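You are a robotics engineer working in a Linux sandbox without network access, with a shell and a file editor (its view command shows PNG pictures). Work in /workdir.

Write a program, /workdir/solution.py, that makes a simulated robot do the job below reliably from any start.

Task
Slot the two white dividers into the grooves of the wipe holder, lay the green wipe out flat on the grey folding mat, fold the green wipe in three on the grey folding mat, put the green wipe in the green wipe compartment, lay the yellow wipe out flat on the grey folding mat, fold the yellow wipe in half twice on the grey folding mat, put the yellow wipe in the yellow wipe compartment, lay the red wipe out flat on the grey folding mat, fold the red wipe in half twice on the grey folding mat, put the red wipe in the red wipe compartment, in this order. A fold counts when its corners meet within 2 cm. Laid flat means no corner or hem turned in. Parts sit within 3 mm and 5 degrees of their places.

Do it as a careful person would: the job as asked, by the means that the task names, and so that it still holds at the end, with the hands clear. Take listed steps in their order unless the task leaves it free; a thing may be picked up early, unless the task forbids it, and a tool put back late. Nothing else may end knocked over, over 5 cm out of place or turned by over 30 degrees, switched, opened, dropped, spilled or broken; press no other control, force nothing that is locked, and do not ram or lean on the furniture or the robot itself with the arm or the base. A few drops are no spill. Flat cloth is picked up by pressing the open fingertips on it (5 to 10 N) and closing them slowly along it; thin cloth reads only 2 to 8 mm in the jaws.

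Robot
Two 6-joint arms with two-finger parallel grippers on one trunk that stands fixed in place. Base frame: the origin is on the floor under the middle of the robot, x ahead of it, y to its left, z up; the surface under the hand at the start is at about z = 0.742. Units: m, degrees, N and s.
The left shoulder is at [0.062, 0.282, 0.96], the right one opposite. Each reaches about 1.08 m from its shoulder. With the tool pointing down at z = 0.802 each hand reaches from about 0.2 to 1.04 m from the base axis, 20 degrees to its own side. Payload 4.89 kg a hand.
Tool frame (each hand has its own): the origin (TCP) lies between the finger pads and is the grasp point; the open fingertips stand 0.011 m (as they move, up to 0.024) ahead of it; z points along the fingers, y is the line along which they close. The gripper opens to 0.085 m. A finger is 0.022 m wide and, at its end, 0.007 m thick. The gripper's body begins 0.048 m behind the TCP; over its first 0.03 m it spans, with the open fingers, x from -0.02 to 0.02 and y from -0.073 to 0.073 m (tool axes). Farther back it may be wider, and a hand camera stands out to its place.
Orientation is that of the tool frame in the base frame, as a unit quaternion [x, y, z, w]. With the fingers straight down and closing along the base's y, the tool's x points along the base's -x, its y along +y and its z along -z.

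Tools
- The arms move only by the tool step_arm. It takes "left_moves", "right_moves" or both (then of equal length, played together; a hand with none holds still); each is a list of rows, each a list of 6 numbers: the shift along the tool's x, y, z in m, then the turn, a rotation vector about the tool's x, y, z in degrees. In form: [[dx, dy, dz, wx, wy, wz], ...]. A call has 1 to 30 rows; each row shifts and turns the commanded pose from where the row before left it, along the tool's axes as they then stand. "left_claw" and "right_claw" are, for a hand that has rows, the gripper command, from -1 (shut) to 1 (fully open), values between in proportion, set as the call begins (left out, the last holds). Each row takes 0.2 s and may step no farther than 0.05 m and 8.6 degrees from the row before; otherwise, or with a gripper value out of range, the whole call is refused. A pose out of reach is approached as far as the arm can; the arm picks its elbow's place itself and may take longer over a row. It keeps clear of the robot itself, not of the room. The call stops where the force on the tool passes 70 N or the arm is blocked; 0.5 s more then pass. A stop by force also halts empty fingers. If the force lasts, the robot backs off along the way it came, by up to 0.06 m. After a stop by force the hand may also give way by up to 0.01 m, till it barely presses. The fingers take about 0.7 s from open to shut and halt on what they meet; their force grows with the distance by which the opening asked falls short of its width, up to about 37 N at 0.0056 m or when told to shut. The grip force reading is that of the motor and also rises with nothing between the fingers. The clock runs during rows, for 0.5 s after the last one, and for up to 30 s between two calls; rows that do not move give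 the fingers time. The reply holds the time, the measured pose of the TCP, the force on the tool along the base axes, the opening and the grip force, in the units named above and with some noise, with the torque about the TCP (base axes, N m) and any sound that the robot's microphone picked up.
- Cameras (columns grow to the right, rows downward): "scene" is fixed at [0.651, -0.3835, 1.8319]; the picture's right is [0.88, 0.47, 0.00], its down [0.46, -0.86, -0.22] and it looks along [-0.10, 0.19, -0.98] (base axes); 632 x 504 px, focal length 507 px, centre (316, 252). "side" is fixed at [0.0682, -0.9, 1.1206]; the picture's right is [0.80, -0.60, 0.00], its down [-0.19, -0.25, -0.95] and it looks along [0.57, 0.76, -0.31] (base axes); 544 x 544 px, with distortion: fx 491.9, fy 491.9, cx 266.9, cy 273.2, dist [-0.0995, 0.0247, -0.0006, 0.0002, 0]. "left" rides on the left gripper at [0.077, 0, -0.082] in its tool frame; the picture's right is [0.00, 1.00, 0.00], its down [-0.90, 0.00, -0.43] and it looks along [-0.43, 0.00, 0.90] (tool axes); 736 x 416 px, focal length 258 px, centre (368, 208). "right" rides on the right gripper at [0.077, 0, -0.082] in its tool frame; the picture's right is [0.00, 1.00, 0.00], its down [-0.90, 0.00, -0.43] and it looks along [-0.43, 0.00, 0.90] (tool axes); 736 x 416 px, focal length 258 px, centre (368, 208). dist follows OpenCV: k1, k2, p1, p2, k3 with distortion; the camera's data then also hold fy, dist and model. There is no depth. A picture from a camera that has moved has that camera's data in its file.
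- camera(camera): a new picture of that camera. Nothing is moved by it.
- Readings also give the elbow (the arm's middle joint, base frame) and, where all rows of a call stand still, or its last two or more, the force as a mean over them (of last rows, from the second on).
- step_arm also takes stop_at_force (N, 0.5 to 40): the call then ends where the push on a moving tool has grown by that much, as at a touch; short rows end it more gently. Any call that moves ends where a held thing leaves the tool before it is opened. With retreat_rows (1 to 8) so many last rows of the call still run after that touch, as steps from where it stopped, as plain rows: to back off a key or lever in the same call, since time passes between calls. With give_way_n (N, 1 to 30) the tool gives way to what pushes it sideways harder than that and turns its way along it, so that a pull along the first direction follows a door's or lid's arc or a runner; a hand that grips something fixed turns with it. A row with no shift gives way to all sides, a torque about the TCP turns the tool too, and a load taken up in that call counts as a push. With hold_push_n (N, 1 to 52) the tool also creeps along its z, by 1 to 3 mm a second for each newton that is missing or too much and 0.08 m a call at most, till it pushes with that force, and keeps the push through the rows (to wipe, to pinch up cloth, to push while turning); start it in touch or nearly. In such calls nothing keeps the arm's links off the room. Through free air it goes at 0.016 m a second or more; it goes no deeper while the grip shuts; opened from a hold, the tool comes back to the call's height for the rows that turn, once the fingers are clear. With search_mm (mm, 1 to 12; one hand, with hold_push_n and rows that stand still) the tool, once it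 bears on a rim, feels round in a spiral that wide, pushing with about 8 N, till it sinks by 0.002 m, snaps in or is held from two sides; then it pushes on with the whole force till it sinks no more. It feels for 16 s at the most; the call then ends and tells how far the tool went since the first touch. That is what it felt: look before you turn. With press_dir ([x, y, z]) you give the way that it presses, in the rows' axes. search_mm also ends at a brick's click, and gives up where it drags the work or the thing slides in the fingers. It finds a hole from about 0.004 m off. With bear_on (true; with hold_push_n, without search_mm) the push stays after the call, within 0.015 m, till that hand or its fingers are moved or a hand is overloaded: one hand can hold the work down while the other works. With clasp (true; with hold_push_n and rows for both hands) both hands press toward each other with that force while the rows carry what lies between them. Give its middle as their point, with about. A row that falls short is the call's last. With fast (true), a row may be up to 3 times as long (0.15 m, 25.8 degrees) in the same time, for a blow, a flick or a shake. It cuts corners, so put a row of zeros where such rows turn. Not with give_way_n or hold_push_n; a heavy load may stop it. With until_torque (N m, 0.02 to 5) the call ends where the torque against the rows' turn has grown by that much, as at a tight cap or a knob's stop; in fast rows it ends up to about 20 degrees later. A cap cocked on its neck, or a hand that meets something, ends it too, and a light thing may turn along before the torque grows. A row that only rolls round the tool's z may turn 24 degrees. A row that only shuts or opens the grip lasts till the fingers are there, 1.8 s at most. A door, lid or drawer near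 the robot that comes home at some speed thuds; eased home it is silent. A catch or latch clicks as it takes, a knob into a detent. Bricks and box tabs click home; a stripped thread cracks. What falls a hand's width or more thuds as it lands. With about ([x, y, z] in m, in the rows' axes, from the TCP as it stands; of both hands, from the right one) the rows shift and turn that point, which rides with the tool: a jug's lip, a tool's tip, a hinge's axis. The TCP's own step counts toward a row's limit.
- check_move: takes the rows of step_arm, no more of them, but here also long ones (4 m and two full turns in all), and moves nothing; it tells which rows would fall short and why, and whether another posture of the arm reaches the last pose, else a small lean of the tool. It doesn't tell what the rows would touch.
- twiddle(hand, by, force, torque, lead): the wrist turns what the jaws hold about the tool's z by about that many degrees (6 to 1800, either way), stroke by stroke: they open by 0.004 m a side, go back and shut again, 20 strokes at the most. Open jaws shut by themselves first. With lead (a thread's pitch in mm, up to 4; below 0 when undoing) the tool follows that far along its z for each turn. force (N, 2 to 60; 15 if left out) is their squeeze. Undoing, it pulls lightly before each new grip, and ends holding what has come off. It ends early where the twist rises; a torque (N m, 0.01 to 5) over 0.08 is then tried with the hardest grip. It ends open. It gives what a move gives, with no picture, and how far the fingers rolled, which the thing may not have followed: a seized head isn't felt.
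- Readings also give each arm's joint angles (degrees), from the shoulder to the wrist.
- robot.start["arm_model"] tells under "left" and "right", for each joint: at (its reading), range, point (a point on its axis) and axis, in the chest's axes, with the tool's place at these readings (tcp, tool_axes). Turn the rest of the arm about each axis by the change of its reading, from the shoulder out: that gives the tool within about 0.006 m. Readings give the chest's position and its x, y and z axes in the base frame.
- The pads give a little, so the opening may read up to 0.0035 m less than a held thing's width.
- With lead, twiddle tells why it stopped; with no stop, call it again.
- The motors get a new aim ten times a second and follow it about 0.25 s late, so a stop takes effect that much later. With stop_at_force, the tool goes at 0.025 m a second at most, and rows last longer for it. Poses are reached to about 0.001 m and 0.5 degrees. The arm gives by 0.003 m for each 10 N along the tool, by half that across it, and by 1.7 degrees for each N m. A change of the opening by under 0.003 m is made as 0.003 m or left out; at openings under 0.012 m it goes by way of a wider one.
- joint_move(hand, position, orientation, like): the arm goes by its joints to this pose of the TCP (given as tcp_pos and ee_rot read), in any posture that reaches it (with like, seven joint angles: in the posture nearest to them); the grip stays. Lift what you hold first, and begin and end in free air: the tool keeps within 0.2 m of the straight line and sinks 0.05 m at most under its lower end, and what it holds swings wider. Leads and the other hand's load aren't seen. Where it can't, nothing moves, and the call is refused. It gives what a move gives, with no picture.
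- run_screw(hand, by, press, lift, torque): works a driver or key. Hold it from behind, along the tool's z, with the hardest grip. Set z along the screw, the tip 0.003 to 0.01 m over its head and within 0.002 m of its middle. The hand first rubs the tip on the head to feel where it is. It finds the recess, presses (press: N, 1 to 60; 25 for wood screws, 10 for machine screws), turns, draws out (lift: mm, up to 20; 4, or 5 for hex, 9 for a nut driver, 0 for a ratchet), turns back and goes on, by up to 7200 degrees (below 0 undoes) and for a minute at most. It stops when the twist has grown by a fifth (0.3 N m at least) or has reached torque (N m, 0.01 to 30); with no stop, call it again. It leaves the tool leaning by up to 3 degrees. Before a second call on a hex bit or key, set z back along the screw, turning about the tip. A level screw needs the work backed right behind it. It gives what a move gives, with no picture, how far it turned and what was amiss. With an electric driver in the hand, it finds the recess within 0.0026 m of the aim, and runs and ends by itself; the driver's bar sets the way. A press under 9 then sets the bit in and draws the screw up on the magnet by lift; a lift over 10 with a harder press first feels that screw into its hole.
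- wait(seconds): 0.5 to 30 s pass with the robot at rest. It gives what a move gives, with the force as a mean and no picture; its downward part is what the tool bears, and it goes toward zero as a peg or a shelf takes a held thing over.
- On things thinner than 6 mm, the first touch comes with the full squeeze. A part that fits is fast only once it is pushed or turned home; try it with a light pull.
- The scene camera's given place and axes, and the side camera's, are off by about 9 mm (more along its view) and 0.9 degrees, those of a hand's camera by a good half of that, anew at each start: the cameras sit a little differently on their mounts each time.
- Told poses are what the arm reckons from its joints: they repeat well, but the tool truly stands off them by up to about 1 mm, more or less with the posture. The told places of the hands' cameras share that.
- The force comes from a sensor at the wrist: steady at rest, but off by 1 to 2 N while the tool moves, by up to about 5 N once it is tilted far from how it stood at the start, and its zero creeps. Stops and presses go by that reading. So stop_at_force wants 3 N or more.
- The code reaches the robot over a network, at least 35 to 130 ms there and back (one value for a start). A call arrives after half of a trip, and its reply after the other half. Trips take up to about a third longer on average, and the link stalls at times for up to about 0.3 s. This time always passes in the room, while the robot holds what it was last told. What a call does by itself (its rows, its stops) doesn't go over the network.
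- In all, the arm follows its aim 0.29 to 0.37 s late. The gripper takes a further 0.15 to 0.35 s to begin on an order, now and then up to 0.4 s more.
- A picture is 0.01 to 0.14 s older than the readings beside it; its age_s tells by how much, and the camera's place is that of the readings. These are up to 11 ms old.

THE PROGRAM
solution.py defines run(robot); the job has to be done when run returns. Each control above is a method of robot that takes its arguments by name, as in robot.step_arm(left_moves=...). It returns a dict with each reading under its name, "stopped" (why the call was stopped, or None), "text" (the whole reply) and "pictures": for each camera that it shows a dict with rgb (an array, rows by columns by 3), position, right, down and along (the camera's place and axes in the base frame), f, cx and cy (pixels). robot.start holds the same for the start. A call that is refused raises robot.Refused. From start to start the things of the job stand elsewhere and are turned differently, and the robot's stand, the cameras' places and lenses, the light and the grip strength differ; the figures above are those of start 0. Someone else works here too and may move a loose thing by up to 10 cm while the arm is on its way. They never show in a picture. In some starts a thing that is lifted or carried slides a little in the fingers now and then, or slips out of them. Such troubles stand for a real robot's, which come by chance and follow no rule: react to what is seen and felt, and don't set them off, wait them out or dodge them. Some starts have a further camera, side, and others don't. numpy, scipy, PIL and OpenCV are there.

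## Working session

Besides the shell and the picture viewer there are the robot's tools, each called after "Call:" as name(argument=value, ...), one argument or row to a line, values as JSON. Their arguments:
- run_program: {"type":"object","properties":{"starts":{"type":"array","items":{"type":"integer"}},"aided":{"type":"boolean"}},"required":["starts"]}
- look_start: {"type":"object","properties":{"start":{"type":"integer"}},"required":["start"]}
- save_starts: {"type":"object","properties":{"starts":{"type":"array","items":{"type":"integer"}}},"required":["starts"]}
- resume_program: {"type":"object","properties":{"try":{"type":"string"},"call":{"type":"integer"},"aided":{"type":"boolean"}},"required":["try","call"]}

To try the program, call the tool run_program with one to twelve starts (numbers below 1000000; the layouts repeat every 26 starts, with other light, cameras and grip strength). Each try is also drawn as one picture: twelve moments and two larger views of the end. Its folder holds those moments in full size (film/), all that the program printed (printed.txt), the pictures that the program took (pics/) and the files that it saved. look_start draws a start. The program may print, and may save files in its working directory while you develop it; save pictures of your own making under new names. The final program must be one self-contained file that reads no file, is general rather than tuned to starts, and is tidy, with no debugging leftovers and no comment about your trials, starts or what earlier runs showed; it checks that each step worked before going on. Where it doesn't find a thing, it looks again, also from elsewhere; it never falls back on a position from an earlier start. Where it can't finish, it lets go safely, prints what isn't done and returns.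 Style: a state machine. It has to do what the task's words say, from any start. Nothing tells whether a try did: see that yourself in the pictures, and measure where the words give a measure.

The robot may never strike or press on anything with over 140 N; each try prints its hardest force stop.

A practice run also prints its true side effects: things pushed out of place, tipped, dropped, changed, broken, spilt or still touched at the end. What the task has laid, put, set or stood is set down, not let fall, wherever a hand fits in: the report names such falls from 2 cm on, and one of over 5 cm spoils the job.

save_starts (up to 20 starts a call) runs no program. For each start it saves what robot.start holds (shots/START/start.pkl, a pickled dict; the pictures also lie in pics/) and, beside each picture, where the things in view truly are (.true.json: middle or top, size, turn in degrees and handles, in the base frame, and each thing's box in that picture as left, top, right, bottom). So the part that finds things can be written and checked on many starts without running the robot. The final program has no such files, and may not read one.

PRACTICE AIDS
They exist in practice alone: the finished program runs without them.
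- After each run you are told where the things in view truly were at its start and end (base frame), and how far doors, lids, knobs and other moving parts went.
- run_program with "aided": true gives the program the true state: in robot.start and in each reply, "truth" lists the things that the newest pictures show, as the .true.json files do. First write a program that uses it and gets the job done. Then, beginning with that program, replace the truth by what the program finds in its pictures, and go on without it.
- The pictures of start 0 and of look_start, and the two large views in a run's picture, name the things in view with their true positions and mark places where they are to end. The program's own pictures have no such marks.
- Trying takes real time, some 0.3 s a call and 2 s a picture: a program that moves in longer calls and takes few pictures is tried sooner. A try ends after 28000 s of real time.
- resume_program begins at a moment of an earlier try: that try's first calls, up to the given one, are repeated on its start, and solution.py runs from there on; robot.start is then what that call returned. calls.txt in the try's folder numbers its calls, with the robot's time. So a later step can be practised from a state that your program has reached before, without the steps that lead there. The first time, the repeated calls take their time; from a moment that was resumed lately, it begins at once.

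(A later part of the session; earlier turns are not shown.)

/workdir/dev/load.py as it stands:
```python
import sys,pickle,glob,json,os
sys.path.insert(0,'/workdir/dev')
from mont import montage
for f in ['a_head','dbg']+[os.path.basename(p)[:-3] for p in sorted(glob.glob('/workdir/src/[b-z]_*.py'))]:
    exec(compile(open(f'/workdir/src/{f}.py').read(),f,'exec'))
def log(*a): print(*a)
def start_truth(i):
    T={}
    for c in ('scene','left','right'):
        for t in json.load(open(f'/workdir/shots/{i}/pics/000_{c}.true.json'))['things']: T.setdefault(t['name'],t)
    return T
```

```bash
cd /workdir && cat src/c_camera.py src/e_cell.py src/g_shape.py src/i_flat.py
```

```text
# ---------------------------------------------------------------- cameras

MAT_Z = 0.741
CELL = 0.001                # metres per pixel of a top view
FINGER_SHADE = np.array([(0, 416), (0, 400), (175, 325), (250, 247), (292, 247), (292, 300), (262, 380),
                         (474, 380), (444, 300), (444, 247), (492, 247), (565, 325), (736, 400), (736, 416)])


class View:
    """A picture with its camera. `error` holds the camera's shift and turn on its mount,
    in its own axes, and the share by which its focal length is off."""

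    def __init__(self, name, picture, error):
        self.name, self.picture, self.rgb = name, picture, np.asarray(picture["rgb"])
        told = np.column_stack([picture[k] for k in ("right", "down", "along")])
        self.axes = told @ Rotation.from_rotvec(error[3:6]).as_matrix()
        self.position = np.asarray(picture["position"]) + told @ error[:3]
        self.centre = np.array([picture["cx"], picture["cy"]]) - 0.5
        self.focal = picture["f"] * (1 + error[6])

    def with_error(self, error):
        return View(self.name, self.picture, error)

    def project(self, points):
        local = (np.asarray(points) - self.position) @ self.axes
        return self.centre + self.focal * local[..., :2] / np.maximum(local[..., 2:], 1e-3)

    def rays(self, pixels):
        flat = (np.asarray(pixels, float) - self.centre) / self.focal
        return np.concatenate([flat, np.ones_like(flat[..., :1])], axis=-1) @ self.axes.T

    def on_plane(self, pixels, z):
        rays = self.rays(pixels)
        return self.position + rays * (np.asarray(z)[..., None] - self.position[2]) / rays[..., 2:]

    def clear(self):
        """1 where the picture shows the room, 0 where the hand's own fingers are."""
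        mask = np.ones(self.rgb.shape[:2], np.float32)
        if self.name in HANDS:
            cv2.fillPoly(mask, [FINGER_SHADE.astype(np.int32)], 0.0)
            if self.picture.get("opening", FULL_OPENING) < 0.08:
                mask[228:, 250:492] = 0.0
        return mask

    def sample(self, image, points):
        pixels = self.project(points).astype(np.float32)
        return cv2.remap(np.asarray(image, np.float32), pixels[..., 0], pixels[..., 1], cv2.INTER_LINEAR)


@dataclass(frozen=True)
class Frame:
    """A place and a turn (degrees) on the table."""
    origin: np.ndarray
    turn: float = 0.0

    def direction(self, local):
        local = np.asarray(local, float)
        return local[..., :1] * toward(self.turn) + local[..., 1:2] * toward(self.turn + 90)

    def place(self, local):
        return self.origin + self.direction(local)

    def local(self, points):
        shift = np.asarray(points)[..., :2] - self.origin
        return np.stack([shift @ toward(self.turn), shift @ toward(self.turn + 90)], axis=-1)


class TopView:
    """A picture redrawn as seen from straight above; columns run along x and rows along y."""

    def __init__(self, view, middle, half, z=MAT_Z, cell=CELL):
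        self.view, self.cell = view, cell
        self.corner = np.asarray(middle, float)[:2] - half
        steps = np.arange(int(2 * half / cell)) * cell
        x, y = np.meshgrid(self.corner[0] + steps, self.corner[1] + steps)
        self.grid = np.dstack([x, y, np.full_like(x, z)])
        self.rgb = view.sample(view.rgb, self.grid)
        self.seen = view.sample(view.clear(), self.grid) > 0.99

    def to_table(self, pixels):
        return self.corner + np.asarray(pixels, float) * self.cell

    def to_pixels(self, points):
        return (np.asarray(points)[..., :2] - self.corner) / self.cell

    def covered_by(self, frame, half_size):
        return np.all(np.abs(frame.local(self.grid)) <= half_size, axis=-1)


def lifted(points, z):
    points = np.asarray(points, float)
    return np.concatenate([points, np.full_like(points[..., :1], z)], axis=-1)


def rectangle(middle, half_size):
    return np.asarray(middle) + np.array([(-1, -1), (1, -1), (1, 1), (-1, 1)]) * np.asarray(half_size)


def find_edges(view, image, points, outward, z, reach, contrast):
    """Looks along `outward` from each point for a rise of the image; gives the pixels and which were found."""
    steps = np.linspace(-reach, reach, 2 * int(reach / 0.0004) + 1)
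    lines = lifted(points[:, None] + outward[:, None] * steps[:, None], z)
    profile = view.sample(image, lines)
    slope = ndimage.gaussian_filter1d(profile, 2.5, axis=1, order=1, mode="nearest")
    best = np.clip(slope.argmax(axis=1), 1, len(steps) - 2)
    rows = np.arange(len(points))
    before, peak, after = (slope[rows, best + k] for k in (-1, 0, 1))
    offset = steps[best] + (steps[1] - steps[0]) * 0.5 * (after - before) / np.maximum(2 * peak - before - after, 1e-6)
    rise = profile[rows, np.minimum(best + 6, len(steps) - 1)] - profile[rows, np.maximum(best - 6, 0)]
    found = (view.sample(view.clear(), lines).min(axis=1) > 0.99) & (rise > contrast) & (np.abs(offset) < reach)
    return view.project(lifted(points + outward * offset[:, None], z)), found


# ---------------------------------------------------------------- the work cell

TRAVEL_Z = 0.90             # a TCP at this height clears everything on the table


class Cell:
    """The arms and the cameras, with what is known of the holder and the mat."""

    def __init__(self, robot):
        self.robot = robot
        self.arms = Arms(robot)
        self.errors = {name: np.zeros(7) for name in ("scene", *HANDS)}
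        self.gains = {name: np.ones(3) for name in self.errors}
        self.holder = self.mat = None

    def look(self, camera):
        reply = self.robot.camera(camera=camera)
        picture = dict(reply["pictures"][camera])
        picture["rgb"] = np.asarray(picture["rgb"], np.float32) * self.gains[camera].astype(np.float32)
        if camera in HANDS:
            picture["opening"] = self.arms.opening(camera)
        view = View(camera, picture, self.errors[camera])
        dbg_look(self, view, reply)  #DBG
        return view

    def travel(self, goals, opening=FULL_OPENING):
        """Takes empty hands to their goals, by way of a height that is clear."""
        arms = self.arms
        low = {h: arms.aim[h].raised(max(0.0, TRAVEL_Z - 0.04 - arms.aim[h].pos[2])) for h in goals}
        if any(dist(low[h].pos, arms.aim[h].pos) > 0.02 for h in goals):
            arms.move({h: arms.within_reach(h, low[h]) for h in goals}, step=0.1, fast=True)
        paths = {}
        for h, goal in goals.items():
            over = [p.at_height(max(p.pos[2], TRAVEL_Z)) for p in (arms.aim[h], goal)]
            paths[h] = [arms.within_reach(h, p) for p in over] + [goal]
        for _ in range(2):
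            arms.move(paths, step=0.13, opening=opening, fast=True)
            if all(dist(arms.measured(h).pos, goals[h].pos) < 0.008 for h in goals):
                return
            paths = goals
        raise StepFailed("a hand did not get to its place")

    def parked(self, hand):
        """A pose beside the mat, out of the other hand's way."""
        middle = self.mat.origin if self.mat else (0.55, 0.0)
        return Pose(np.array([0.48, middle[1] + SIDE[hand] * 0.42, 1.05]))

    def viewpoint(self, hand, target, height, yaw=0.0, z=MAT_Z):
        """The pose whose camera, `height` above the target, has it in the middle of its clear field."""
        shift = 0.077 - 0.19 * height
        pose = Pose(at(np.asarray(target)[:2] + shift * toward(yaw), z + height - 0.082), yaw)
        return self.arms.within_reach(hand, pose)

    def look_at(self, hand, target, height, yaw=0.0):
        """A picture from above the target, with the other hand out of the way."""
        self.travel({hand: self.viewpoint(hand, target, height, yaw), OTHER[hand]: self.parked(OTHER[hand])})
        return self.look(hand)

    def survey(self):
        """Finds the holder and the mat, and calibrates the cameras on their edges."""
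        self.travel({h: self.parked(h) for h in HANDS})
        views = self._first_sight()
        holder, mat = self.holder, self.mat
        rounds = [(mat.origin, 0.45, 0.0, holder.place((-0.03, 0.0)), 0.36, 0.0),
                  (mat.place((0.0, -0.08)), 0.30, -80.0, holder.place((-0.01, -0.08)), 0.24, -90.0),
                  (mat.place((-0.04, 0.06)), 0.26, 60.0, holder.place((-0.01, -0.02)), 0.22, 90.0)]
        for left_target, left_height, left_yaw, right_target, right_height, right_yaw in rounds:
            self.travel({"left": self.viewpoint("left", left_target, left_height, left_yaw),
                         "right": self.viewpoint("right", right_target, right_height, right_yaw)})
            views += [self.look(h) for h in HANDS]
        holder = find_holder(views[-5]) or holder
        mat = find_mat(views[-6]) or mat
        sightings = []
        for view in views:
            guesses = (self.holder, self.mat) if view.name == "scene" else (holder, mat)
            for marks, guess in zip((HOLDER_MARKS, MAT_MARKS), guesses):
                _, pixels, found = marks.trace(view, guess)
                if found.sum() >= 12:
                    sightings.append((view, marks, pixels, found))
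        holder, mat, errors, misfit = adjust(sightings, holder, mat)
        log('survey', holder, mat, {k: (v * 1000).round(1).tolist() for k, v in errors.items()}, misfit, [(v.name[0], int(f.sum())) for v, _, _, f in sightings])  #DBG
        if misfit > 0.001 or not set(HANDS) <= set(errors):
            raise StepFailed("the pictures of the holder and the mat do not agree")
        self.holder, self.mat = holder, mat
        self.errors.update(errors)
        for name in self.gains:
            self._balance([v.with_error(self.errors[name]) for v in views if v.name == name])

    def _first_sight(self):
        """A rough idea of the holder and the mat: from the scene camera, else from the hands'."""
        views = [self.look("scene")]
        self.holder, self.mat = find_holder(views[0]), find_mat(views[0])
        if self.holder and self.mat:
            return views
        for hand, y in (("right", -0.35), ("right", -0.1), ("left", 0.1), ("left", 0.35)):
            view = self.look_at(hand, (0.6, y), 0.5)
            self.holder, self.mat = self.holder or find_holder(view), self.mat or find_mat(view)
            if self.holder and self.mat:
                return []
        raise StepFailed("the holder or the mat was not found")

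    def _balance(self, views):
        """Takes out a camera's colour cast, with the grey mat as the reference."""
        tops = [TopView(view, self.mat.origin, 0.15, cell=0.005) for view in views]
        grey = np.concatenate([top.rgb[top.seen] for top in tops] or [np.zeros((0, 3))])
        if len(grey) > 200:
            grey = np.median(grey, axis=0)
            self.gains[views[0].name] *= grey.mean() / grey * MAT_TINT


# ---------------------------------------------------------------- the outline of a wipe

WIPE_SIDE = 0.277
FRINGE = 0.003              # an outline runs this far outside the hem
SATURATION = {"green": 0.2, "yellow": 0.36, "red": 0.3}     # the least that each wipe shows


@dataclass
class Corner:
    """A point of an outline where two straight stretches meet."""
    point: np.ndarray
    edges: tuple            # unit vectors along the two stretches, away from the point
    lengths: tuple          # how far each of them stays straight
    angle: float
    blunt: float            # how far the outline stays behind the point


def line_through(points):
    middle = points.mean(axis=0)
    along = np.linalg.svd(points - middle, full_matrices=False)[2][0]
    return middle, along * np.sign(along @ (points[-1] - points[0]))


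def meeting(first, second):
    (p, u), (q, v) = first, second
    return p + u * cross(q - p, v) / cross(u, v)


class Shape:
    """The outline of a wipe on the table, anticlockwise, with a point every millimetre."""

    def __init__(self, outline):
        outline = ndimage.gaussian_filter1d(np.asarray(outline, float), 1.5, axis=0, mode="wrap")
        if cv2.contourArea(outline.astype(np.float32), oriented=True) < 0:
            outline = outline[::-1]
        loop = np.vstack([outline, outline[:1]])
        run = np.r_[0.0, np.cumsum(np.linalg.norm(np.diff(loop, axis=0), axis=1))]
        steps = np.arange(0.0, run[-1], 0.001)
        self.points = np.c_[np.interp(steps, run, loop[:, 0]), np.interp(steps, run, loop[:, 1])]
        self._millimetres = (1000 * self.points).astype(np.float32)
        moments = cv2.moments(self._millimetres)
        self.area = moments["m00"] * 1e-6
        self.middle = np.array([moments["m10"], moments["m01"]]) / moments["m00"] / 1000

    def depth(self, point):
        """How far the point is inside the outline; below zero it is outside."""
        return cv2.pointPolygonTest(self._millimetres, tuple(1000.0 * np.asarray(point[:2])), True) / 1000

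    def stretch(self, index, first, last):
        """The points from `first` to `last` millimetres on from a point; negative counts backward."""
        way = 1 if last >= first else -1
        return self.points[(index + np.arange(first, last + way, way)) % len(self.points)]

    def inward(self, index, span=12):
        ends = self.stretch(index, -span, span)
        return perp(unit(ends[-1] - ends[0]))

    def corners(self):
        before = self.points - np.roll(self.points, 20, axis=0)
        after = np.roll(self.points, -20, axis=0) - self.points
        bend = np.degrees(np.arctan2(cross(before.T, after.T), (before * after).sum(axis=1)))
        peaks = np.flatnonzero((bend > 35) & (bend == ndimage.maximum_filter1d(bend, 41, mode="wrap")))
        corners = []
        for index in peaks:
            lines = [line_through(self.stretch(index, 10 * way, 50 * way)) for way in (1, -1)]
            angle = np.degrees(np.arccos(np.clip(lines[0][1] @ lines[1][1], -1, 1)))
            if 25 < angle < 140:
                point = meeting(*lines)
                reaches = [self._straight(index, way, point) for way in (1, -1)]
                corners.append(Corner(point, tuple(line[1] for line in lines), tuple(reaches), angle, -self.depth(point)))
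        return corners

    def frame_corners(self):
        """The corners, anticlockwise, of the quadrilateral that the middle parts of four sides make."""
        corners = cv2.boxPoints(cv2.minAreaRect(self._millimetres)) / 1000.0
        if cross(corners[1] - corners[0], corners[2] - corners[1]) < 0:
            corners = corners[::-1]
        for band in (0.03, 0.012):
            lines = []
            for a, b in zip(corners, np.roll(corners, -1, axis=0)):
                along, aside = (self.points - a) @ unit(b - a) / dist(a, b), cross(unit(b - a), (self.points - a).T)
                chosen = np.flatnonzero((np.abs(along - 0.5) < 0.36) & (np.abs(aside) < band))
                lines.append(line_through(self.points[chosen]) if len(chosen) > 20 else (a, unit(b - a)))
            corners = np.array([meeting(lines[k - 1], lines[k]) for k in range(4)])
        return corners

    def _straight(self, index, way, start):
        length = 0.0
        for last in range(30, 300, 5):
            points = self.stretch(index, 8 * way, last * way)
            sway = cross(unit(points[-1] - start), (points - start).T)
            if np.abs(sway).max() > 0.004 + 0.02 * last / 1000:
                break
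            length = dist(points[-1], start)
        return length


def wipe_mask(top, colour):
    smooth = cv2.GaussianBlur(top.rgb, (0, 0), 0.001 / top.cell)
    return colour_mask(smooth, colour, SATURATION[colour]) & top.seen


def wipe_shape(view, colour, holder, near, half=0.36, z=MAT_Z):
    """The outline of a wipe, and whether all of it is in view; or (None, False)."""
    top = TopView(view, near, half, z, cell=CELL if half < 0.4 else 2 * CELL)
    speck = 0.0021 / top.cell
    mask = opened(closed(opened(wipe_mask(top, colour), speck), 2 * speck), speck)
    label = top.covered_by(Frame(holder.place(LABELS[colour]), holder.turn), np.add(LABEL_HALF, 0.012))
    for outline in outlines(mask)[:3]:
        if (filled(outline, mask.shape) & ~label).sum() * top.cell ** 2 > 0.003:
            border = grown(~np.pad(top.seen, 1), 3)[1:-1, 1:-1]
            cut = border[outline[:, 1].astype(int), outline[:, 0].astype(int)].mean()
            return Shape(top.to_table(outline)), cut < 0.01
    return None, False


def has_moved(view, colour, shape):
    """Whether a close picture shows bare ground where the wipe was."""
    top = TopView(view, shape.middle, 0.25, cell=0.003)
    inside = ~grown(~filled(top.to_pixels(shape.points), top.seen.shape), 5) & ~grown(~top.seen, 6)
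    inside &= np.linalg.norm(top.grid[..., :2] - view.position[:2], axis=-1) < 0.16
    bare = inside & ~wipe_mask(top, colour)
    log('moved?', int(inside.sum()), int(bare.sum()))  #DBG
    return bare.sum() > max(60, 0.15 * inside.sum())


def hem_between_fingers(view, colour, point, ahead):
    """How far ahead of the point the cloth begins, in a picture from a hand that stands on it."""
    steps = np.arange(-0.006, 0.012, 0.0005)
    grid = point + steps[:, None, None] * ahead + np.linspace(-0.010, 0.010, 11)[:, None] * perp(ahead)
    cloth = colour_mask(view.sample(view.rgb, lifted(grid, MAT_Z + 0.001)), colour, SATURATION[colour]).mean(axis=1) > 0.5
    return float(steps[np.argmax(cloth)]) if cloth.any() else 0.0

# ---------------------------------------------------------------- laying a wipe out flat

KEEP_OUT_MIDDLE, KEEP_OUT_HALF = (0.035, 0.0), (0.215, 0.176)       # the holder with the dividers' rack


class Sheet:
    """A wipe's outline, compared with the quadrilateral that its sides make."""

    def __init__(self, shape):
        self.shape, self.corners = shape, shape.frame_corners()
        following = np.roll(self.corners, -1, axis=0)
        self.sides = np.linalg.norm(following - self.corners, axis=1)
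        self.middle = self.corners.mean(axis=0)
        self.missing = np.array([-shape.depth(c) for c in self.corners])
        self.dents = np.array([max(-shape.depth(a + t * (b - a)) for t in np.linspace(0.15, 0.85, 15))
                               for a, b in zip(self.corners, following)])
        diagonals = np.linalg.norm(self.corners[:2] - self.corners[2:], axis=1)
        self.skew = abs(diagonals[0] - diagonals[1])

    def is_open(self):
        return self.sides.min() > 0.85 * WIPE_SIDE and np.ptp(self.sides) < 0.025 and self.dents.max() < 0.015

    def is_flat(self):
        return (self.is_open() and np.ptp(self.sides) < 0.014 and self.skew < 0.02
                and self.dents.max() < 0.007 and self.missing.max() < 0.010)

    def is_square_to(self, frame):
        return abs(wrap(heading(self.corners[1] - self.corners[0]) - frame.turn, 90)) < 12

    def size_in(self, frame):
        """The lengths of the right and the left side, and those of the near and the far side."""
        near_right, far_right, far_left, near_left = self.in_frame(frame)
        return np.array([(dist(near_right, far_right), dist(near_left, far_left)),
                         (dist(near_right, near_left), dist(far_right, far_left))])

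    def in_frame(self, frame):
        """The corners in the order near right, far right, far left, near left."""
        first = np.argmin(frame.local(self.corners).sum(axis=1))
        return np.roll(self.corners, -first, axis=0)


def squareness(corner):
    """From 0 to 1: how much a corner of the outline looks like one of the wipe's own."""
    angle = np.exp(-0.5 * ((corner.angle - 90) / 9) ** 2)
    sharp = np.exp(-0.5 * (max(0.0, corner.blunt - 0.004) / 0.005) ** 2)
    return float(angle * sharp * np.interp(min(corner.lengths), (0.0, 0.05), (0.3, 1.0)))


@dataclass(frozen=True)
class Hold:
    """A place on the outline where a hand may pinch; `along` is the way of the edge there."""
    point: np.ndarray
    inward: np.ndarray
    along: np.ndarray


def edge_hold(shape, index):
    return Hold(shape.points[index], shape.inward(index), perp(shape.inward(index)))


def corner_hold(corner, side, distance=None):
    along = corner.edges[side]
    return Hold(corner.point + (P['hold'] if distance is None else distance) * along, perp(along) * (1, -1)[side], along)


def pair_grips(left, right, mat):
    """Grips for the two hands, and their worth: best abreast, and so that spreading turns the wipe over."""
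    across = left.point - right.point
    line, lean = wrap(heading(across) - mat.turn - 90), spreading_lean(np.linalg.norm(across))
    turned_over = sum(np.sign(cross(hold.inward, across)) for hold in (left, right))
    grips = {}
    for h, hold in (("left", left), ("right", right)):
        facing = mat.turn + line - 90 * SIDE[h]
        grips[h] = Grip(hold.point, hold.inward, facing + wrap(heading(hold.along) - facing, 180), lean=lean)
    return np.interp(abs(line), (55, 95, 112, 115), (1.0, 0.6, 0.5, 0.0)) * (0.8 + 0.1 * turned_over), grips


def spreading_choices(shape):
    """Pairs of holds by which the wipe may be spread, each with a score."""
    corners = [c for c in shape.corners() if squareness(c) > 0.15]
    for k, a in enumerate(corners):
        for b in corners[:k]:
            way, apart = unit(b.point - a.point), dist(a.point, b.point)
            if apart < WIPE_SIDE + 0.025:
                sides = [int(np.argmax([edge @ w for edge in c.edges])) for c, w in ((a, way), (b, -way))]
                facing = min(a.edges[sides[0]] @ way, -b.edges[sides[1]] @ way)
                score = squareness(a) * squareness(b) * np.interp(facing, (-0.3, 0.9), (0.4, 1.0))
                yield score * (1.0 if sides[0] != sides[1] else 0.7), corner_hold(a, sides[0]), corner_hold(b, sides[1])
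        for side, length in enumerate(a.lengths):
            length = min(length, WIPE_SIDE)
            yield (0.45 * squareness(a) * length / WIPE_SIDE, corner_hold(a, side),
                   corner_hold(a, side, length - 0.025))
        for index in range(0, len(shape.points), 15):
            hold = edge_hold(shape, index)
            way, apart = unit(hold.point - a.point), dist(hold.point, a.point)
            side = int(np.argmax([edge @ way for edge in a.edges]))
            if apart < WIPE_SIDE and abs(hold.along @ way) > 0.5 and shape.depth(hold.point + BITE * hold.inward) > 0.008:
                yield 0.1 * squareness(a) * apart / WIPE_SIDE, corner_hold(a, side), hold


def hanging_choices(shape):
    """Holds by which one hand may take up the wipe: score, hold and the layers to reckon with."""
    for corner in shape.corners():
        if corner.angle > 60 and corner.blunt < 0.012:
            for side, length in enumerate(corner.lengths):
                yield (0.4 + squareness(corner)) * np.interp(length, (0.0, 0.1), (0.7, 1.0)), corner_hold(corner, side, 0.03), 2
    for index in range(0, len(shape.points), 20):
        hold = edge_hold(shape, index)
        outlying = dist(hold.point, shape.middle) / WIPE_SIDE
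        if shape.depth(hold.point + BITE * hold.inward) > 0.008:
            yield 0.4 * outlying, hold, 2
        for depth in (0.04, 0.07):
            middle = hold.point + depth * hold.inward
            if shape.depth(middle) > 0.025:
                for way in (hold.inward, hold.along):
                    yield 0.1 * outlying / (1 + 20 * depth), Hold(middle - BITE / 2 * way, way, perp(way)), 0


class Flattener:
    """Lays a crumpled wipe out on the mat, by hanging it from one hand or spreading it between two."""

    def __init__(self, cell, cloth, colour):
        self.cell, self.cloth, self.colour = cell, cloth, colour
        self.chance = np.random.default_rng(0)
        self.missed = []        # where pinches failed since the wipe was last lifted
        self.areas = []         # of the outlines from which it was spread

    def is_stuck(self, shape):
        """Spreading does not open a wipe whose layers come up together."""
        return len(self.areas) >= 3 and max(*self.areas[-2:], shape.area) < 1.1 * self.areas[-3]

    def placed(self, hand, grip):
        """The grip, set on the ground under it; None where the hand does not fit or reach."""
        holder, middle = self.cell.holder, grip.edge + 0.4 * BITE * grip.inward
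        across = Frame(middle, heading(grip.inward))
        hand_corners = holder.local(across.place(rectangle((0.0, 0.0), (0.052, 0.024))))
        if self.cell.mat.local(across.place(rectangle((0.0, 0.0), (0.027, 0.011))))[:, 0].min() < -MAT_HALF[0] - 0.018:
            return None
        if (np.abs(hand_corners - KEEP_OUT_MIDDLE) - KEEP_OUT_HALF).max(axis=1).min() > 0.0:
            return self.cloth.fitted(hand, grip)
        for colour, half in COMPARTMENT_HALF.items():
            if np.all(np.abs(hand_corners - LABELS[colour]) < half):
                return self.cloth.fitted(hand, replace(grip, ground=FLOOR_Z))
        return None

    def best(self, choices):
        """The best choice of grips that the hands can make; chance keeps it from going round in circles."""
        def worth(choice):
            score, grips = choice
            misses = sum(dist(grip.edge, place) < 0.025 for grip in grips.values() for place in self.missed)
            return score * self.chance.uniform(0.85, 1.15) * 0.4 ** misses

        for score, grips in sorted(choices, key=worth, reverse=True):
            grips = {h: self.placed(h, grip) for h, grip in grips.items()}
            if all(grips.values()) and not self.cell.arms.would_meet({h: g.pose(g.opening) for h, g in grips.items()}):
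                log('CHOICE', round(score, 2), [(h[0], self.cell.mat.local(g.edge).round(3), round(g.yaw), g.layers) for h, g in grips.items()])  #DBG
                return grips
        return None

    def take(self, grips, shape):
        self.missed += [grip.edge for grip in grips.values()]
        self.cloth.pinch(grips, self.colour, shape)
        self.missed = []

    def spreading_grips(self, shape):
        mat, choices = self.cell.mat, []
        for score, first, second in spreading_choices(shape):
            for worth, grips in (pair_grips(first, second, mat), pair_grips(second, first, mat)):
                if worth > 0 and dist(first.point, second.point) > 0.11:
                    choices.append((score * worth, grips))
        return self.best(choices)

    def spread(self, shape, grips):
        self.take(grips, shape)
        self.areas.append(shape.area)
        self.cloth.spread()

    def draw_out(self, shape):
        choices, top_layer_only = [], self.is_stuck(shape)
        for score, hold, layers in hanging_choices(shape):
            for hand in HANDS:
                azimuth = heading(hold.point - self.cell.arms.shoulder[hand][:2])
                grip = Grip(hold.point, hold.inward, azimuth + wrap(heading(hold.along) - azimuth, 180), layers)
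                weight = 1.0 if SIDE[hand] * (self.cell.mat.local(hold.point)[1] + 0.1) > 0 else 0.3
                choices.append((score * weight * (0.01 if top_layer_only and layers else 1.0), {hand: grip}))
        grips = self.best(choices)
        if grips is None:
            raise StepFailed("no hand can get at the wipe")
        self.take(grips, shape)
        self.areas = []
        self.cloth.draw_out(*grips)

    def stroke_corners(self, sheet):
        for corner, missing in zip(sheet.corners, sheet.missing):
            if missing > 0.007:
                way = unit(corner - sheet.middle)
                hand = "left" if self.cell.mat.local(corner)[1] > 0 else "right"
                self.cloth.stroke(hand, corner - (2 * missing + 0.035) * way, corner + 0.008 * way)
```

```bash
cd /workdir && diff old/src_v9/j_fold.py src/j_fold.py; diff old/src_v9/h_cloth.py src/h_cloth.py; cat dev/sq.py tmp/sq2.py dev/one.py dev/full.py dev/plan.py build.sh
```

```text
115,119c115,117
<         grips = {"right": self.bear_on_both_hems(near, ahead, sheet.shape), "left": Ridge(far - P['in_left'] * ahead, heading(ahead), -25.0)}
<         above = grips["left"].pose(Ridge.opening).raised(Ridge.hover)
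<         self.cell.travel({"left": above.raised(0.042)}, opening=Ridge.opening)
<         self.arms.move({"left": above}, step=0.022)
<         self.cloth.gather(grips)
---
>         self.cloth.gather(self.bear_on_both_hems(near, far, ahead, sheet.shape))
>         if self.arms.opening("right") < P['both']:
>             raise StepFailed("the pinch did not catch both hems")
125,126c123,125
<     def bear_on_both_hems(self, edge, ahead, shape):
<         """The right fingertips push the upper hem back with their far edges, and roll onto the lower hem that this lays bare."""
---
>     def bear_on_both_hems(self, near, far, ahead, shape):
>         """While the left hand holds the first fold down, the right fingertips push the upper hem back
>         with their far edges, and roll onto the lower hem that this lays bare."""
129,132c128,130
<         def ridge(inside, lean):
<             return Ridge(edge + inside * ahead, heading(ahead), lean)
< 
<         first = ridge(P['first'], -8.0).pose(Ridge.opening)
---
>         def ridges(inside, rolled):
>             return {"right": Ridge(near + inside * ahead, heading(ahead), -8.0 + (P['roll'] + 8.0) * rolled),
>                     "left": Ridge(far - P['in_left'] * ahead, heading(ahead), -25.0 + (P['farlean'] + 25.0) * rolled)}
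135,137c133,136
<             sunk = arms.aim["right"].pos[2] - first.pos[2]
<             arms.move({"right": [ridge(inside, lean).pose(Ridge.opening).raised(sunk - np.interp(lean, (8.0, 20.0), (0.0, 0.001)))
<                                  for inside, lean in places]}, step=0.005, hold_push_n=P['rub'])
---
>             sunk = {h: arms.aim[h].pos[2] - first[h].pos[2] for h in HANDS}
>             stages = [ridges(*place) for place in places]
>             arms.move({h: [stage[h].pose(Ridge.opening).raised(sunk[h] - np.interp(stage[h].lean, (8.0, 20.0), (0.0, 0.001)))
>                            for stage in stages] for h in HANDS}, step=0.005, hold_push_n=P['rub'])
139,142c138,142
<         self.cloth.approach({"right": first.raised(0.006)}, Ridge.opening, self.colour, shape)
<         arms.grip(["right"], None, rest=3, hold_push_n=5)
<         rub((P['inside'], -8.0))
<         found = hem_between_fingers(self.cell.look("right"), self.colour, edge, ahead)
---
>         first = {h: ridge.pose(Ridge.opening) for h, ridge in ridges(P['first'], 0.0).items()}
>         self.cloth.approach({h: pose.raised(0.006) for h, pose in first.items()}, Ridge.opening, self.colour, shape)
>         arms.grip(HANDS, None, rest=3, hold_push_n=5)
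>         rub((P['inside'], 0.0))
>         found = hem_between_fingers(self.cell.look("right"), self.colour, near, ahead)
145,146c145,147
<         rub(*[(inside, lean) for lean in np.linspace(-8.0, P['roll'], 7)])
<         return ridge(inside, P['roll'])
---
>         rub(*[(inside, rolled) for rolled in np.linspace(0.0, 1.0, 7)])
>         log('ROLLED', arms.force('right'), arms.force('left'))  #DBG
>         return ridges(inside, 1.0)
65c65,66
<     opening, push, hover, stages = 0.045, 7.0, 0.004, (0.0343, 0.0237, 0.013)
---
>     push: float = 7.0
>     opening, hover, stages = 0.045, 0.004, (0.0343, 0.0237, 0.013)
"""collects the top pictures of folded squares with the true corners -> tmp/sq.pkl"""
exec(open('/workdir/dev/load.py').read())
import re
out=[]
for f in sorted(glob.glob('runs/*/log.txt')):
    r=int(f[5:8])
    if r<int(sys.argv[1]): continue
    last=None; side=None; order=None
    for l in open(f):
        m=re.search(r' look (\d+) (\w+)',l)
        if m: last=f'{os.path.dirname(f)}/look{int(m.group(1)):03d}_{m.group(2)}.pkl'
        m=re.search(r'TRUE (look0|look1|look2|STOWED) ([yrg]) ',l)
        if m and last:
            if m.group(1)=='look0': flat=last; continue
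            try: out.append(dict(run=f[5:-8],tag=m.group(1),colour={'y':'yellow','r':'red','g':'green'}[m.group(2)],file=last,flat=flat))
            except NameError: pass
pickle.dump(out,open('tmp/sq.pkl','wb'))
print(Counter((o['tag'],o['colour'][0]=='g') for o in out))
exec(open('/workdir/dev/load.py').read())
def view_of(d):
    pic=dict(d['pic']); pic['rgb']=np.asarray(pic['rgb'],np.float32)*np.asarray(d['gains'],np.float32)
    return View(d['name'],pic,d['error'])
rows=[]
for o in pickle.load(open('tmp/sq.pkl','rb')):
    if o['tag']!='look2' or o['colour']=='green' or int(o['run'][:3])<83: continue
    d=pickle.load(open(o['file'],'rb')); v=view_of(d); mat=Frame(*d['mat']); holder=Frame(*d['holder'])
    c=np.array(d['truth'][o['colour']+' wipe']['own_corners'])
    sp=1000*np.linalg.norm(c[:,None,:2]-c[None,:,:2],axis=-1).max()
    f=pickle.load(open(o['flat'],'rb')); c0=np.array(f['truth'][o['colour']+' wipe']['own_corners']); side=np.median([dist(c0[i],c0[i-1]) for i in range(4)])
    shape,whole=wipe_shape(v,o['colour'],holder,mat.origin,z=MAT_Z+0.004)
    if not whole: continue
    s=Sheet(shape); nr,fr,fl,nl=s.in_frame(mat)
    e=1000*(s.size_in(mat)-side/2)
    rows.append((sp,o['run'],e.ravel().round(),(1000*s.missing).round(),(1000*s.dents).round(),round(1e6*shape.area**.5/1000-500*side,1),round(1000*side)))
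for r in sorted(rows,key=lambda r:r[0]): print('%3.0f'%r[0],*r[1:])

class OneJob(Job):
    def next_thing(self):
        self.slots = []
        P['colour'] = self.colours[0] if self.colours else None
        return Job.next_thing(self)
def run(robot):
    k = start_number()
    P['redo'] = False; LIMITS[State.INSPECT_WIPE] = (8, State.INSPECT_WIPE)
    job = OneJob(robot)
    job.colours, extra = PLAN[k]
    P.update(extra)
    job.run()
run = guarded(run)
_cf = Job.check_fold
def _check(self):
    s = _cf(self)
    return State.DONE if s is State.INSPECT_WIPE and self.folds else s
Job.check_fold = _check
_stow = Job.stow
def _st(self):
    return _stow(self) if P.get('stow') else State.DONE
Job.stow = _st
P['redo'] = False; LIMITS[State.INSPECT_WIPE] = (18, State.INSPECT_WIPE)
_next = Job.next_thing
def _nt(self):
    P['colour'] = self.colours[0] if self.colours else None
    return _next(self)
Job.next_thing = _nt
run = guarded(run)
A, B = dict(), dict(roll=17.0)
PLAN = {41:(['red'],A), 48:(['red'],A), 9:(['red'],A), 35:(['red'],B), 27:(['red'],B), 22:(['red'],B), 23:(['red'],A), 5:(['red'],A), 24:(['red'],B), 15:(['red'],A), 49:(['red'],B), 1:(['red'],B)}
#!/bin/bash
# usage: build.sh files...
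cat src/a_head.py src/dbg.py src/b_motion.py "$@" > solution.py && python3 -m py_compile solution.py
```

```bash
cd /workdir && python3 dev/sq.py 76; python3 tmp/sq2.py
```

```text
Counter({('look1', False): 115, ('look2', False): 92, ('STOWED', False): 41, ('look1', True): 4, ('STOWED', True): 4})
  8 092_start35 [10.  7.  7.  3.] [ 2.  7. 11.  4.] [0. 1. 3. 1.] 5.6 277
  8 088_start48 [5. 2. 6. 0.] [3. 6. 3. 2.] [1. 1. 1. 1.] 3.1 273
  9 091_start22 [8. 9. 5. 7.] [3. 7. 1. 3.] [1. 0. 1. 1.] 6.8 268
 10 092_start48 [5. 5. 4. 6.] [ 0.  3.  4. 10.] [0. 0. 0. 1.] 4.4 271
 10 092_start5 [12.  1.  5.  7.] [ 1.  2.  8. 13.] [1. 0. 3. 4.] 5.2 270
 10 094_start27 [ 5. -2.  2.  1.] [4. 5. 4. 2.] [2. 2. 1. 1.] 1.2 275
 11 088_start22 [12.  7. 11.  2.] [4. 5. 8. 3.] [1. 1. 1. 1.] 7.3 266
 12 085_start22 [0. 9. 6. 3.] [3. 2. 2. 3.] [1. 1. 1. 1.] 4.6 269
 13 094_start24 [10. -5. 11.  0.] [ 3. 10.  9.  4.] [0. 4. 3. 1.] 2.5 274
 14 096_start27 [8. 4. 4. 3.] [1. 9. 8. 6.] [1. 2. 2. 1.] 3.5 275
 14 098_start23 [11.  7. 11.  4.] [2. 4. 8. 4.] [1. 1. 1. 0.] 7.7 274
 14 096_start22 [8. 6. 3. 1.] [ 2.  8. 16.  5.] [1. 1. 1. 1.] 3.0 275
 14 098_start27 [15.  4.  5.  1.] [ 2.  3. 11.  2.] [0. 1. 1. 1.] 5.5 274
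 14 093_start1 [6. 8. 7. 7.] [ 3.  8. 12.  9.] [1. 1. 4. 1.] 5.6 274
 15 096_start49 [13.  7.  9.  3.] [ 5.  4. 11.  1.] [1. 2. 1. 1.] 7.2 271
 16 094_start1 [ 4.  7. 12.  2.] [10.  3.  6.  3.] [2. 1. 1. 5.] 5.2 275
 16 095_start22 [7. 4. 2. 5.] [1. 8. 6. 2.] [1. 1. 1. 1.] 4.1 272
 16 093_start5 [7. 9. 8. 4.] [ 5.  1.  7. 11.] [1. 1. 2. 4.] 5.8 274
 16 094_start23 [-3. 12. 16.  3.] [16.  1. 13.  3.] [1. 1. 1. 2.] 5.5 272
 17 096_start35 [12. 16. 13.  7.] [ 5.  4. 10.  4.] [1. 2. 0. 1.] 10.9 271
 17 092_start41 [ 7. 10.  3.  6.] [3. 1. 8. 6.] [1. 1. 1. 1.] 5.9 273
 17 092_start24 [4. 4. 8. 1.] [2. 2. 6. 5.] [2. 1. 1. 1.] 4.2 275
 17 096_start1 [9. 3. 4. 5.] [ 4.  6. 10.  5.] [1. 2. 1. 1.] 4.5 271
 17 092_start27 [10.  5. 11.  2.] [ 3.  8. 10.  9.] [0. 2. 2. 1.] 5.7 274
 17 096_start24 [ 6.  3. -0.  2.] [3. 2. 7. 1.] [1. 1. 1. 1.] 2.4 275
 17 095_start24 [4. 4. 2. 2.] [ 3. -0.  6.  7.] [1. 1. 1. 1.] 2.3 275
 17 095_start5 [8. 5. 9. 4.] [3. 5. 4. 8.] [1. 1. 1. 1.] 5.8 270
 18 098_start35 [ 7. 11. 17.  4.] [9. 3. 4. 0.] [1. 0. 1. 2.] 9.4 272
 19 098_start48 [12.  3. 16.  3.] [14.  4.  8.  5.] [0. 1. 4. 3.] 6.5 272
 19 094_start35 [11. 11. 13. 10.] [ 8.  2.  7. 10.] [1. 0. 0. 5.] 10.0 270
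 20 087_start22 [22.  1. 17. -1.] [ 4. 16.  5.  9.] [1. 2. 1. 1.] 8.3 269
 20 095_start15 [19. -1.  2.  4.] [ 2.  6. 10. 10.] [1. 1. 2. 2.] 4.8 273
 21 094_start22 [-4. -1. 12. -2.] [ 2. 12.  7.  4.] [2. 1. 5. 1.] 0.2 272
 21 095_start35 [19.  5. 12.  4.] [ 3.  6.  8. 10.] [1. 2. 1. 1.] 9.0 270
 21 098_start41 [12.  4.  2.  4.] [2. 5. 7. 8.] [1. 0. 0. 1.] 5.1 268
 21 095_start9 [21.  5. 19.  4.] [15.  3. 15.  1.] [1. 0. 1. 1.] 10.3 272
 21 087_start15 [19.  3. 11.  1.] [ 3. 10.  4. 12.] [1. 0. 1. 3.] 7.1 269
 22 088_start9 [11.  7.  4. 12.] [ 1.  3.  6. 11.] [1. 1. 2. 1.] 8.0 268
 22 093_start35 [12. 10. 16. -2.] [6. 4. 6. 3.] [2. 1. 2. 1.] 8.2 273
 23 087_start24 [ 8.  5. 12.  0.] [ 3.  5.  4. 12.] [1. 1. 1. 3.] 5.1 269
 23 092_start22 [12.  5. 18.  3.] [14. 11.  1.  6.] [0. 1. 2. 2.] 8.2 270
 23 092_start9 [ 4. 11. 17. -0.] [14.  3. 13.  7.] [2. 1. 1. 3.] 6.0 271
 23 087_start9 [ 8.  4. 12. -5.] [10.  5. 10.  6.] [2. 1. 4. 1.] 3.5 275
 23 093_start24 [ 7. -2. 16.  2.] [ 4. 15. 11.  6.] [1. 1. 1. 1.] 4.0 276
 24 096_start9 [11. 11. 14.  3.] [ 6. 10.  2.  1.] [2. 3. 1. 1.] 9.2 269
 25 098_start1 [ 6.  7. 11.  1.] [8. 4. 7. 4.] [1. 1. 1. 2.] 5.5 274
 26 093_start27 [ 6.  4.  9. -1.] [8. 2. 5. 4.] [1. 1. 1. 4.] 3.7 275
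 26 093_start22 [26.  3.  9.  3.] [ 8. 12.  6.  3.] [3. 0. 1. 2.] 8.6 273
 26 093_start15 [24.  1.  5.  2.] [11. 13.  4.  3.] [2. 2. 1. 0.] 6.2 274
 27 093_start9 [ 5.  6. 10.  4.] [ 1. 18. -1.  5.] [1. 0. 2. 1.] 4.8 271
 28 096_start5 [16.  9. 11.  8.] [3. 3. 8. 3.] [1. 1. 0. 1.] 10.6 267
 29 092_start23 [13.  5. 12.  0.] [ 9.  3. 16.  4.] [1. 4. 2. 7.] 5.8 273
 29 098_start24 [ 7.  3.  4. -6.] [-0.  4.  7.  6.] [1. 1. 1. 1.] 1.6 275
 29 096_start23 [ 2. 15. 24.  9.] [ 3. 15. 15. 16.] [1. 3. 7. 2.] 9.5 271
 30 098_start49 [5. 7. 6. 4.] [-1.  5. 11.  7.] [1. 0. 1. 1.] 4.6 272
 30 083_start9 [33.  1.  7. 16.] [ 9. 11. 13.  4.] [4. 1. 4. 2.] 11.7 269
 32 094_start15 [23.  5.  5. -1.] [ 5. 15. -2.  8.] [3. 7. 4. 1.] 6.5 273
 34 096_start41 [12. 12. 20. -3.] [24.  6. 11.  6.] [2. 1. 2. 4.] 7.3 271
 34 094_start9 [ 1.  1. 34. -5.] [22.  6.  9. -3.] [9. 1. 5. 3.] 4.6 272
 35 093_start23 [26.  6. 11.  7.] [10. 11.  5.  7.] [5. 1. 4. 1.] 10.3 270
 41 092_start15 [-3. -0.  9.  1.] [16. 10.  8.  8.] [7. 1. 1. 4.] -0.5 273
 41 098_start15 [ 8.  5. 16.  2.] [ 5. 12. 18.  6.] [1. 2. 2. 2.] 5.8 272
 49 098_start5 [ 2.  4. 26. -3.] [13. 14.  5.  2.] [10.  2.  2.  2.] 4.9 272
 51 095_start48 [32.  1. 19.  0.] [15. 13.  7.  4.] [6. 2. 4. 1.] 10.1 270
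 53 088_start41 [ 0. 11.  8. -1.] [3. 6. 6. 4.] [0. 1. 6. 3.] 4.0 273
 57 087_start1 [11. 13. 24. -3.] [ 8.  5.  5. 11.] [1. 5. 4. 5.] 9.3 273
 66 096_start15 [19.  1. 37. 13.] [26. 15.  9.  1.] [ 4.  4.  1. 15.] 13.2 272
 70 088_start35 [57. 13. 32.  4.] [49.  7.  1. -0.] [20.  0.  2. 26.] 20.3 271
 82 090_start22 [64. 14. 34.  0.] [55.  8.  3.  4.] [25.  1.  2. 32.] 19.5 268
 98 083_start23 [67. 16. 41. -3.] [65.  7.  4.  9.] [35.  1.  3. 39.] 19.3 273
110 089_start22 [46. 33. 30. 14.] [43.  4. 14. 21.] [16.  1.  7. 29.] 23.6 268
114 083_start5 [65. 30. 40.  5.] [56.  7.  2. 17.] [27.  0.  1. 51.] 22.8 269
116 083_start1 [67. 20. 28. 23.] [61.  9. 21. 20.] [31.  2. 16. 42.] 19.3 274
125 084_start22 [76. 24. 51.  3.] [72. 12.  2. 15.] [40.  2.  1. 58.] 22.7 269
131 098_start9 [38. 57. 62. -3.] [37. 33.  9.  9.] [32. 10.  2.  9.] 24.7 271
148 083_start24 [-22.  93.  99.  11.] [52.  1.  4. 13.] [20.  0.  2. 23.] 27.1 272
153 083_start15 [ 9. 64. 71. 20.] [46.  4.  8. 18.] [18.  1.  3. 23.] 24.8 271
154 088_start27 [-3. 38. 54. 88.] [16.  4. 17. 67.] [10.  2. 42. 49.] 26.6 270
171 083_start22 [ 5. 30. 61. 83.] [10.  8. 20. 67.] [ 4.  4. 43. 49.] 27.5 272
171 095_start1 [80.  7. 47. 43.] [70. 11. 50. 11.] [38. 26. 37. 49.] 23.2 277
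172 083_start14 [76. 24. 61. 46.] [20. 68.  9. 34.] [61. 36. 11. 28.] 31.1 272
174 095_start41 [-25.  84. 106.   9.] [59. -1.  7. 14.] [23.  1.  3. 32.] 24.3 275
183 094_start49 [11. 82. 95.  4.] [49.  5.  6. 12.] [25.  1.  2. 19.] 29.1 269
```

```bash
cd /workdir && cat dev/stage2.py; python3 dev/stage2.py 098 41 48 9 23 5 15 35 27 22 24 49 1
```

```text
# per fold-2: corner offsets per stage, in the order top(outer,left) inner-left inner-right bottom(outer,right); u = away from fold 2, v = toward hems
import re,sys,numpy as np
for k in sys.argv[2:]:
    L=open(f'runs/{sys.argv[1]}_start{k}/log.txt').read().split('\n'); st=[]; order=None
    for l in L:
        m=re.search(r'TRUE (look0|look1|pinched|look2|STOWED) ([yr]) \S+ ((?:-?\d+,-?\d+,-?\d+ ?){4})|(HANG) high( \S+)? ((?:-?\d+,-?\d+,-?\d+ ?){4})',l)
        if not m: continue
        tag=m.group(1) or 'hang'; c=np.array([[int(x) for x in p.split(',')] for p in (m.group(3) or m.group(6)).split()])
        if tag=='look0':
            near=np.argsort(c[:,0])[:2]; far=np.argsort(c[:,0])[2:]
            order=[near[np.argmax(c[near,1])],far[np.argmax(c[far,1])],far[np.argmin(c[far,1])],near[np.argmin(c[near,1])]]; st=[]; continue
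        c=c[order]
        if tag=='look1' or (tag=='pinched' and st and st[-1][0]=='look1'):
            mid=c[:,1].mean(); u=np.abs(c[:,1]-mid); v=-c[:,0]
        elif tag=='hang':
            if not st or st[-1][0]!='pinched' or len(st)>2: continue
            u,v=-c[:,2],-c[:,1]
        elif tag=='pinched': continue
        else: u,v=-c[:,0],-c[:,1]
        st.append((tag,u-u.mean(),v-v.mean()))
        if tag in('STOWED',): 
            print(k.rjust(3),' | '.join('%s u%s v%s'%(t[0]+t[-1],','.join('%.0f'%x for x in u),','.join('%.0f'%x for x in v)) for t,u,v in st)); st=[]
    if len(st)>2: print(k.rjust(3),' | '.join('%s u%s v%s'%(t[0]+t[-1],','.join('%.0f'%x for x in u),','.join('%.0f'%x for x in v)) for t,u,v in st))
 41 l1 u2,-2,6,-6 v-9,2,5,3 | pd u2,-2,9,-9 v-9,4,6,-0 | hg u-5,8,10,-12 v-3,-3,3,2 | l2 u-2,8,7,-12 v-5,-1,2,5
 48 l1 u-2,2,-2,2 v-1,-0,1,1 | pd u-3,3,-0,0 v-4,0,4,0 | hg u-12,8,7,-2 v4,1,-5,-1 | l2 u-6,6,4,-5 v7,7,-9,-5
  9 l1 u-1,1,-0,0 v-2,2,2,-2 | pd u0,0,1,-1 v-7,4,4,-0 | hg u-17,16,16,-15 v42,-67,-31,56 | l2 u-14,12,24,-20 v49,-68,-39,59
 23 l1 u2,-2,2,-2 v0,1,0,-1 | pd u-1,1,2,-2 v-4,1,5,-3 | hg u-4,4,5,-4 v1,-5,6,-2 | l2 u-2,5,4,-7 v2,-6,4,1
  5 l1 u-2,2,0,-0 v-2,1,1,0 | pd u-2,2,0,0 v-3,8,-1,-5 | hg u1,2,-0,-2 v-16,5,12,-1 | l2 u20,1,-8,-13 v-26,6,14,6
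 15 l1 u-1,1,2,-2 v-6,2,3,1 | pd u-3,3,3,-3 v-13,-4,12,5 | hg u3,12,2,-16 v-20,2,12,6 | l2 u8,12,-0,-20 v-21,-1,13,10
 35 l1 u-1,1,-1,1 v-1,1,0,0 | pd u-2,2,0,-0 v-4,2,2,-1 | hg u-2,3,4,-6 v-4,8,1,-6 | l2 u2,2,2,-4 v-2,10,-0,-8
 27 l1 u-2,2,-0,0 v1,1,1,-2 | pd u-6,6,0,-0 v-0,3,1,-3 | hg u-12,6,8,-2 v9,2,-1,-10 | l2 u-7,7,6,-6 v4,2,-2,-4
 22 l1 u0,-0,-0,0 v1,1,-0,-1 | pd u-2,2,1,-1 v-5,-7,6,5 | hg u1,3,-1,-2 v-112,-118,116,114 | l2 u-5,-5,7,4 v-110,-116,114,111
 24 l1 u-0,0,0,0 v-3,2,1,0 | pd u-3,3,0,0 v-8,5,4,-2 | hg u-8,2,5,0 v-5,10,5,-11 | l2 u-1,1,1,-1 v-2,12,8,-18
 49 l1 u-2,2,-0,0 v-4,1,2,1 | pd u-0,0,1,-1 v-6,8,1,-2 | hg u-3,-1,5,-2 v-6,10,2,-4 | l2 u0,0,1,-1 v1,13,4,-17
  1 l1 u0,0,0,-0 v-0,-0,2,-0 | pd u1,-1,0,-0 v-6,-2,8,0 | hg u-3,6,2,-4 v5,4,7,-17 | l2 u2,3,-3,-2 v3,7,7,-17
```

```bash
cd /workdir && sed -n '/def fold_in_half_again/,/def swing/p' old/src_v7/j_fold.py; for r in 076 077 078 079 080 081 082; do echo == $r; python3 dev/stage2.py $r $(ls -d runs/${r}_* | sed 's/.*start//') | cut -c1-170 | head -14; done
```

```text
== 076
== 077
== 078
 14 l1 u-4,-3,8,-2 v132,-138,-130,136 | l2 u2,3,-9,4 v1,13,-13,-1 | l2 u3,2,-10,4 v2,12,-14,-0 | SD u-0,3,-4,2 v-2,12,-12,2
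  8 l1 u5,-5,4,-5 v134,-124,-140,131 | l2 u22,-15,-9,1 v-7,5,14,-12 | SD u19,-13,-1,-4 v-10,5,10,-5
  9 l1 u2,-0,0,-2 v138,-138,-136,136 | l2 u4,-4,-2,2 v3,-1,-2,-1 | SD u7,3,-11,0 v0,-0,4,-4
== 079
 10 l1 u6,-6,6,-6 v-9,2,1,5 | pd u4,-4,8,-8 v-10,2,6,4 | hg u1,-5,12,-8 v-4,-8,8,5 | l2 u5,-3,8,-10 v-11,-0,5,7 | SD u3,4,7,-15 v4,-12,4,4
 14 l1 u6,-6,7,-7 v-6,11,2,-7 | pd u2,-2,10,-10 v2,14,-1,-14 | hg u-16,2,20,-5 v8,10,-3,-15 | l2 u-2,2,12,-12 v8,13,-0,-20 | SD u-7,10,10,-14 v10,2,-4,-10
 23 l1 u-0,0,-4,4 v3,1,-4,0 | pd u-2,2,-4,4 v0,-0,-0,0 | hg u-16,26,-7,-2 v12,-20,4,5 | l2 u-5,22,-9,-8 v4,-16,5,8 | SD u-8,22,-5,-9 v4,-10,4,4
  8 l1 u-1,1,-0,0 v4,10,-6,-9 | pd u-12,12,6,-6 v9,3,-3,-8 | hg u-28,17,17,-6 v86,-74,-45,33 | l2 u-32,24,21,-14 v96,-82,-62,47
== 080
== 081
== 082
```

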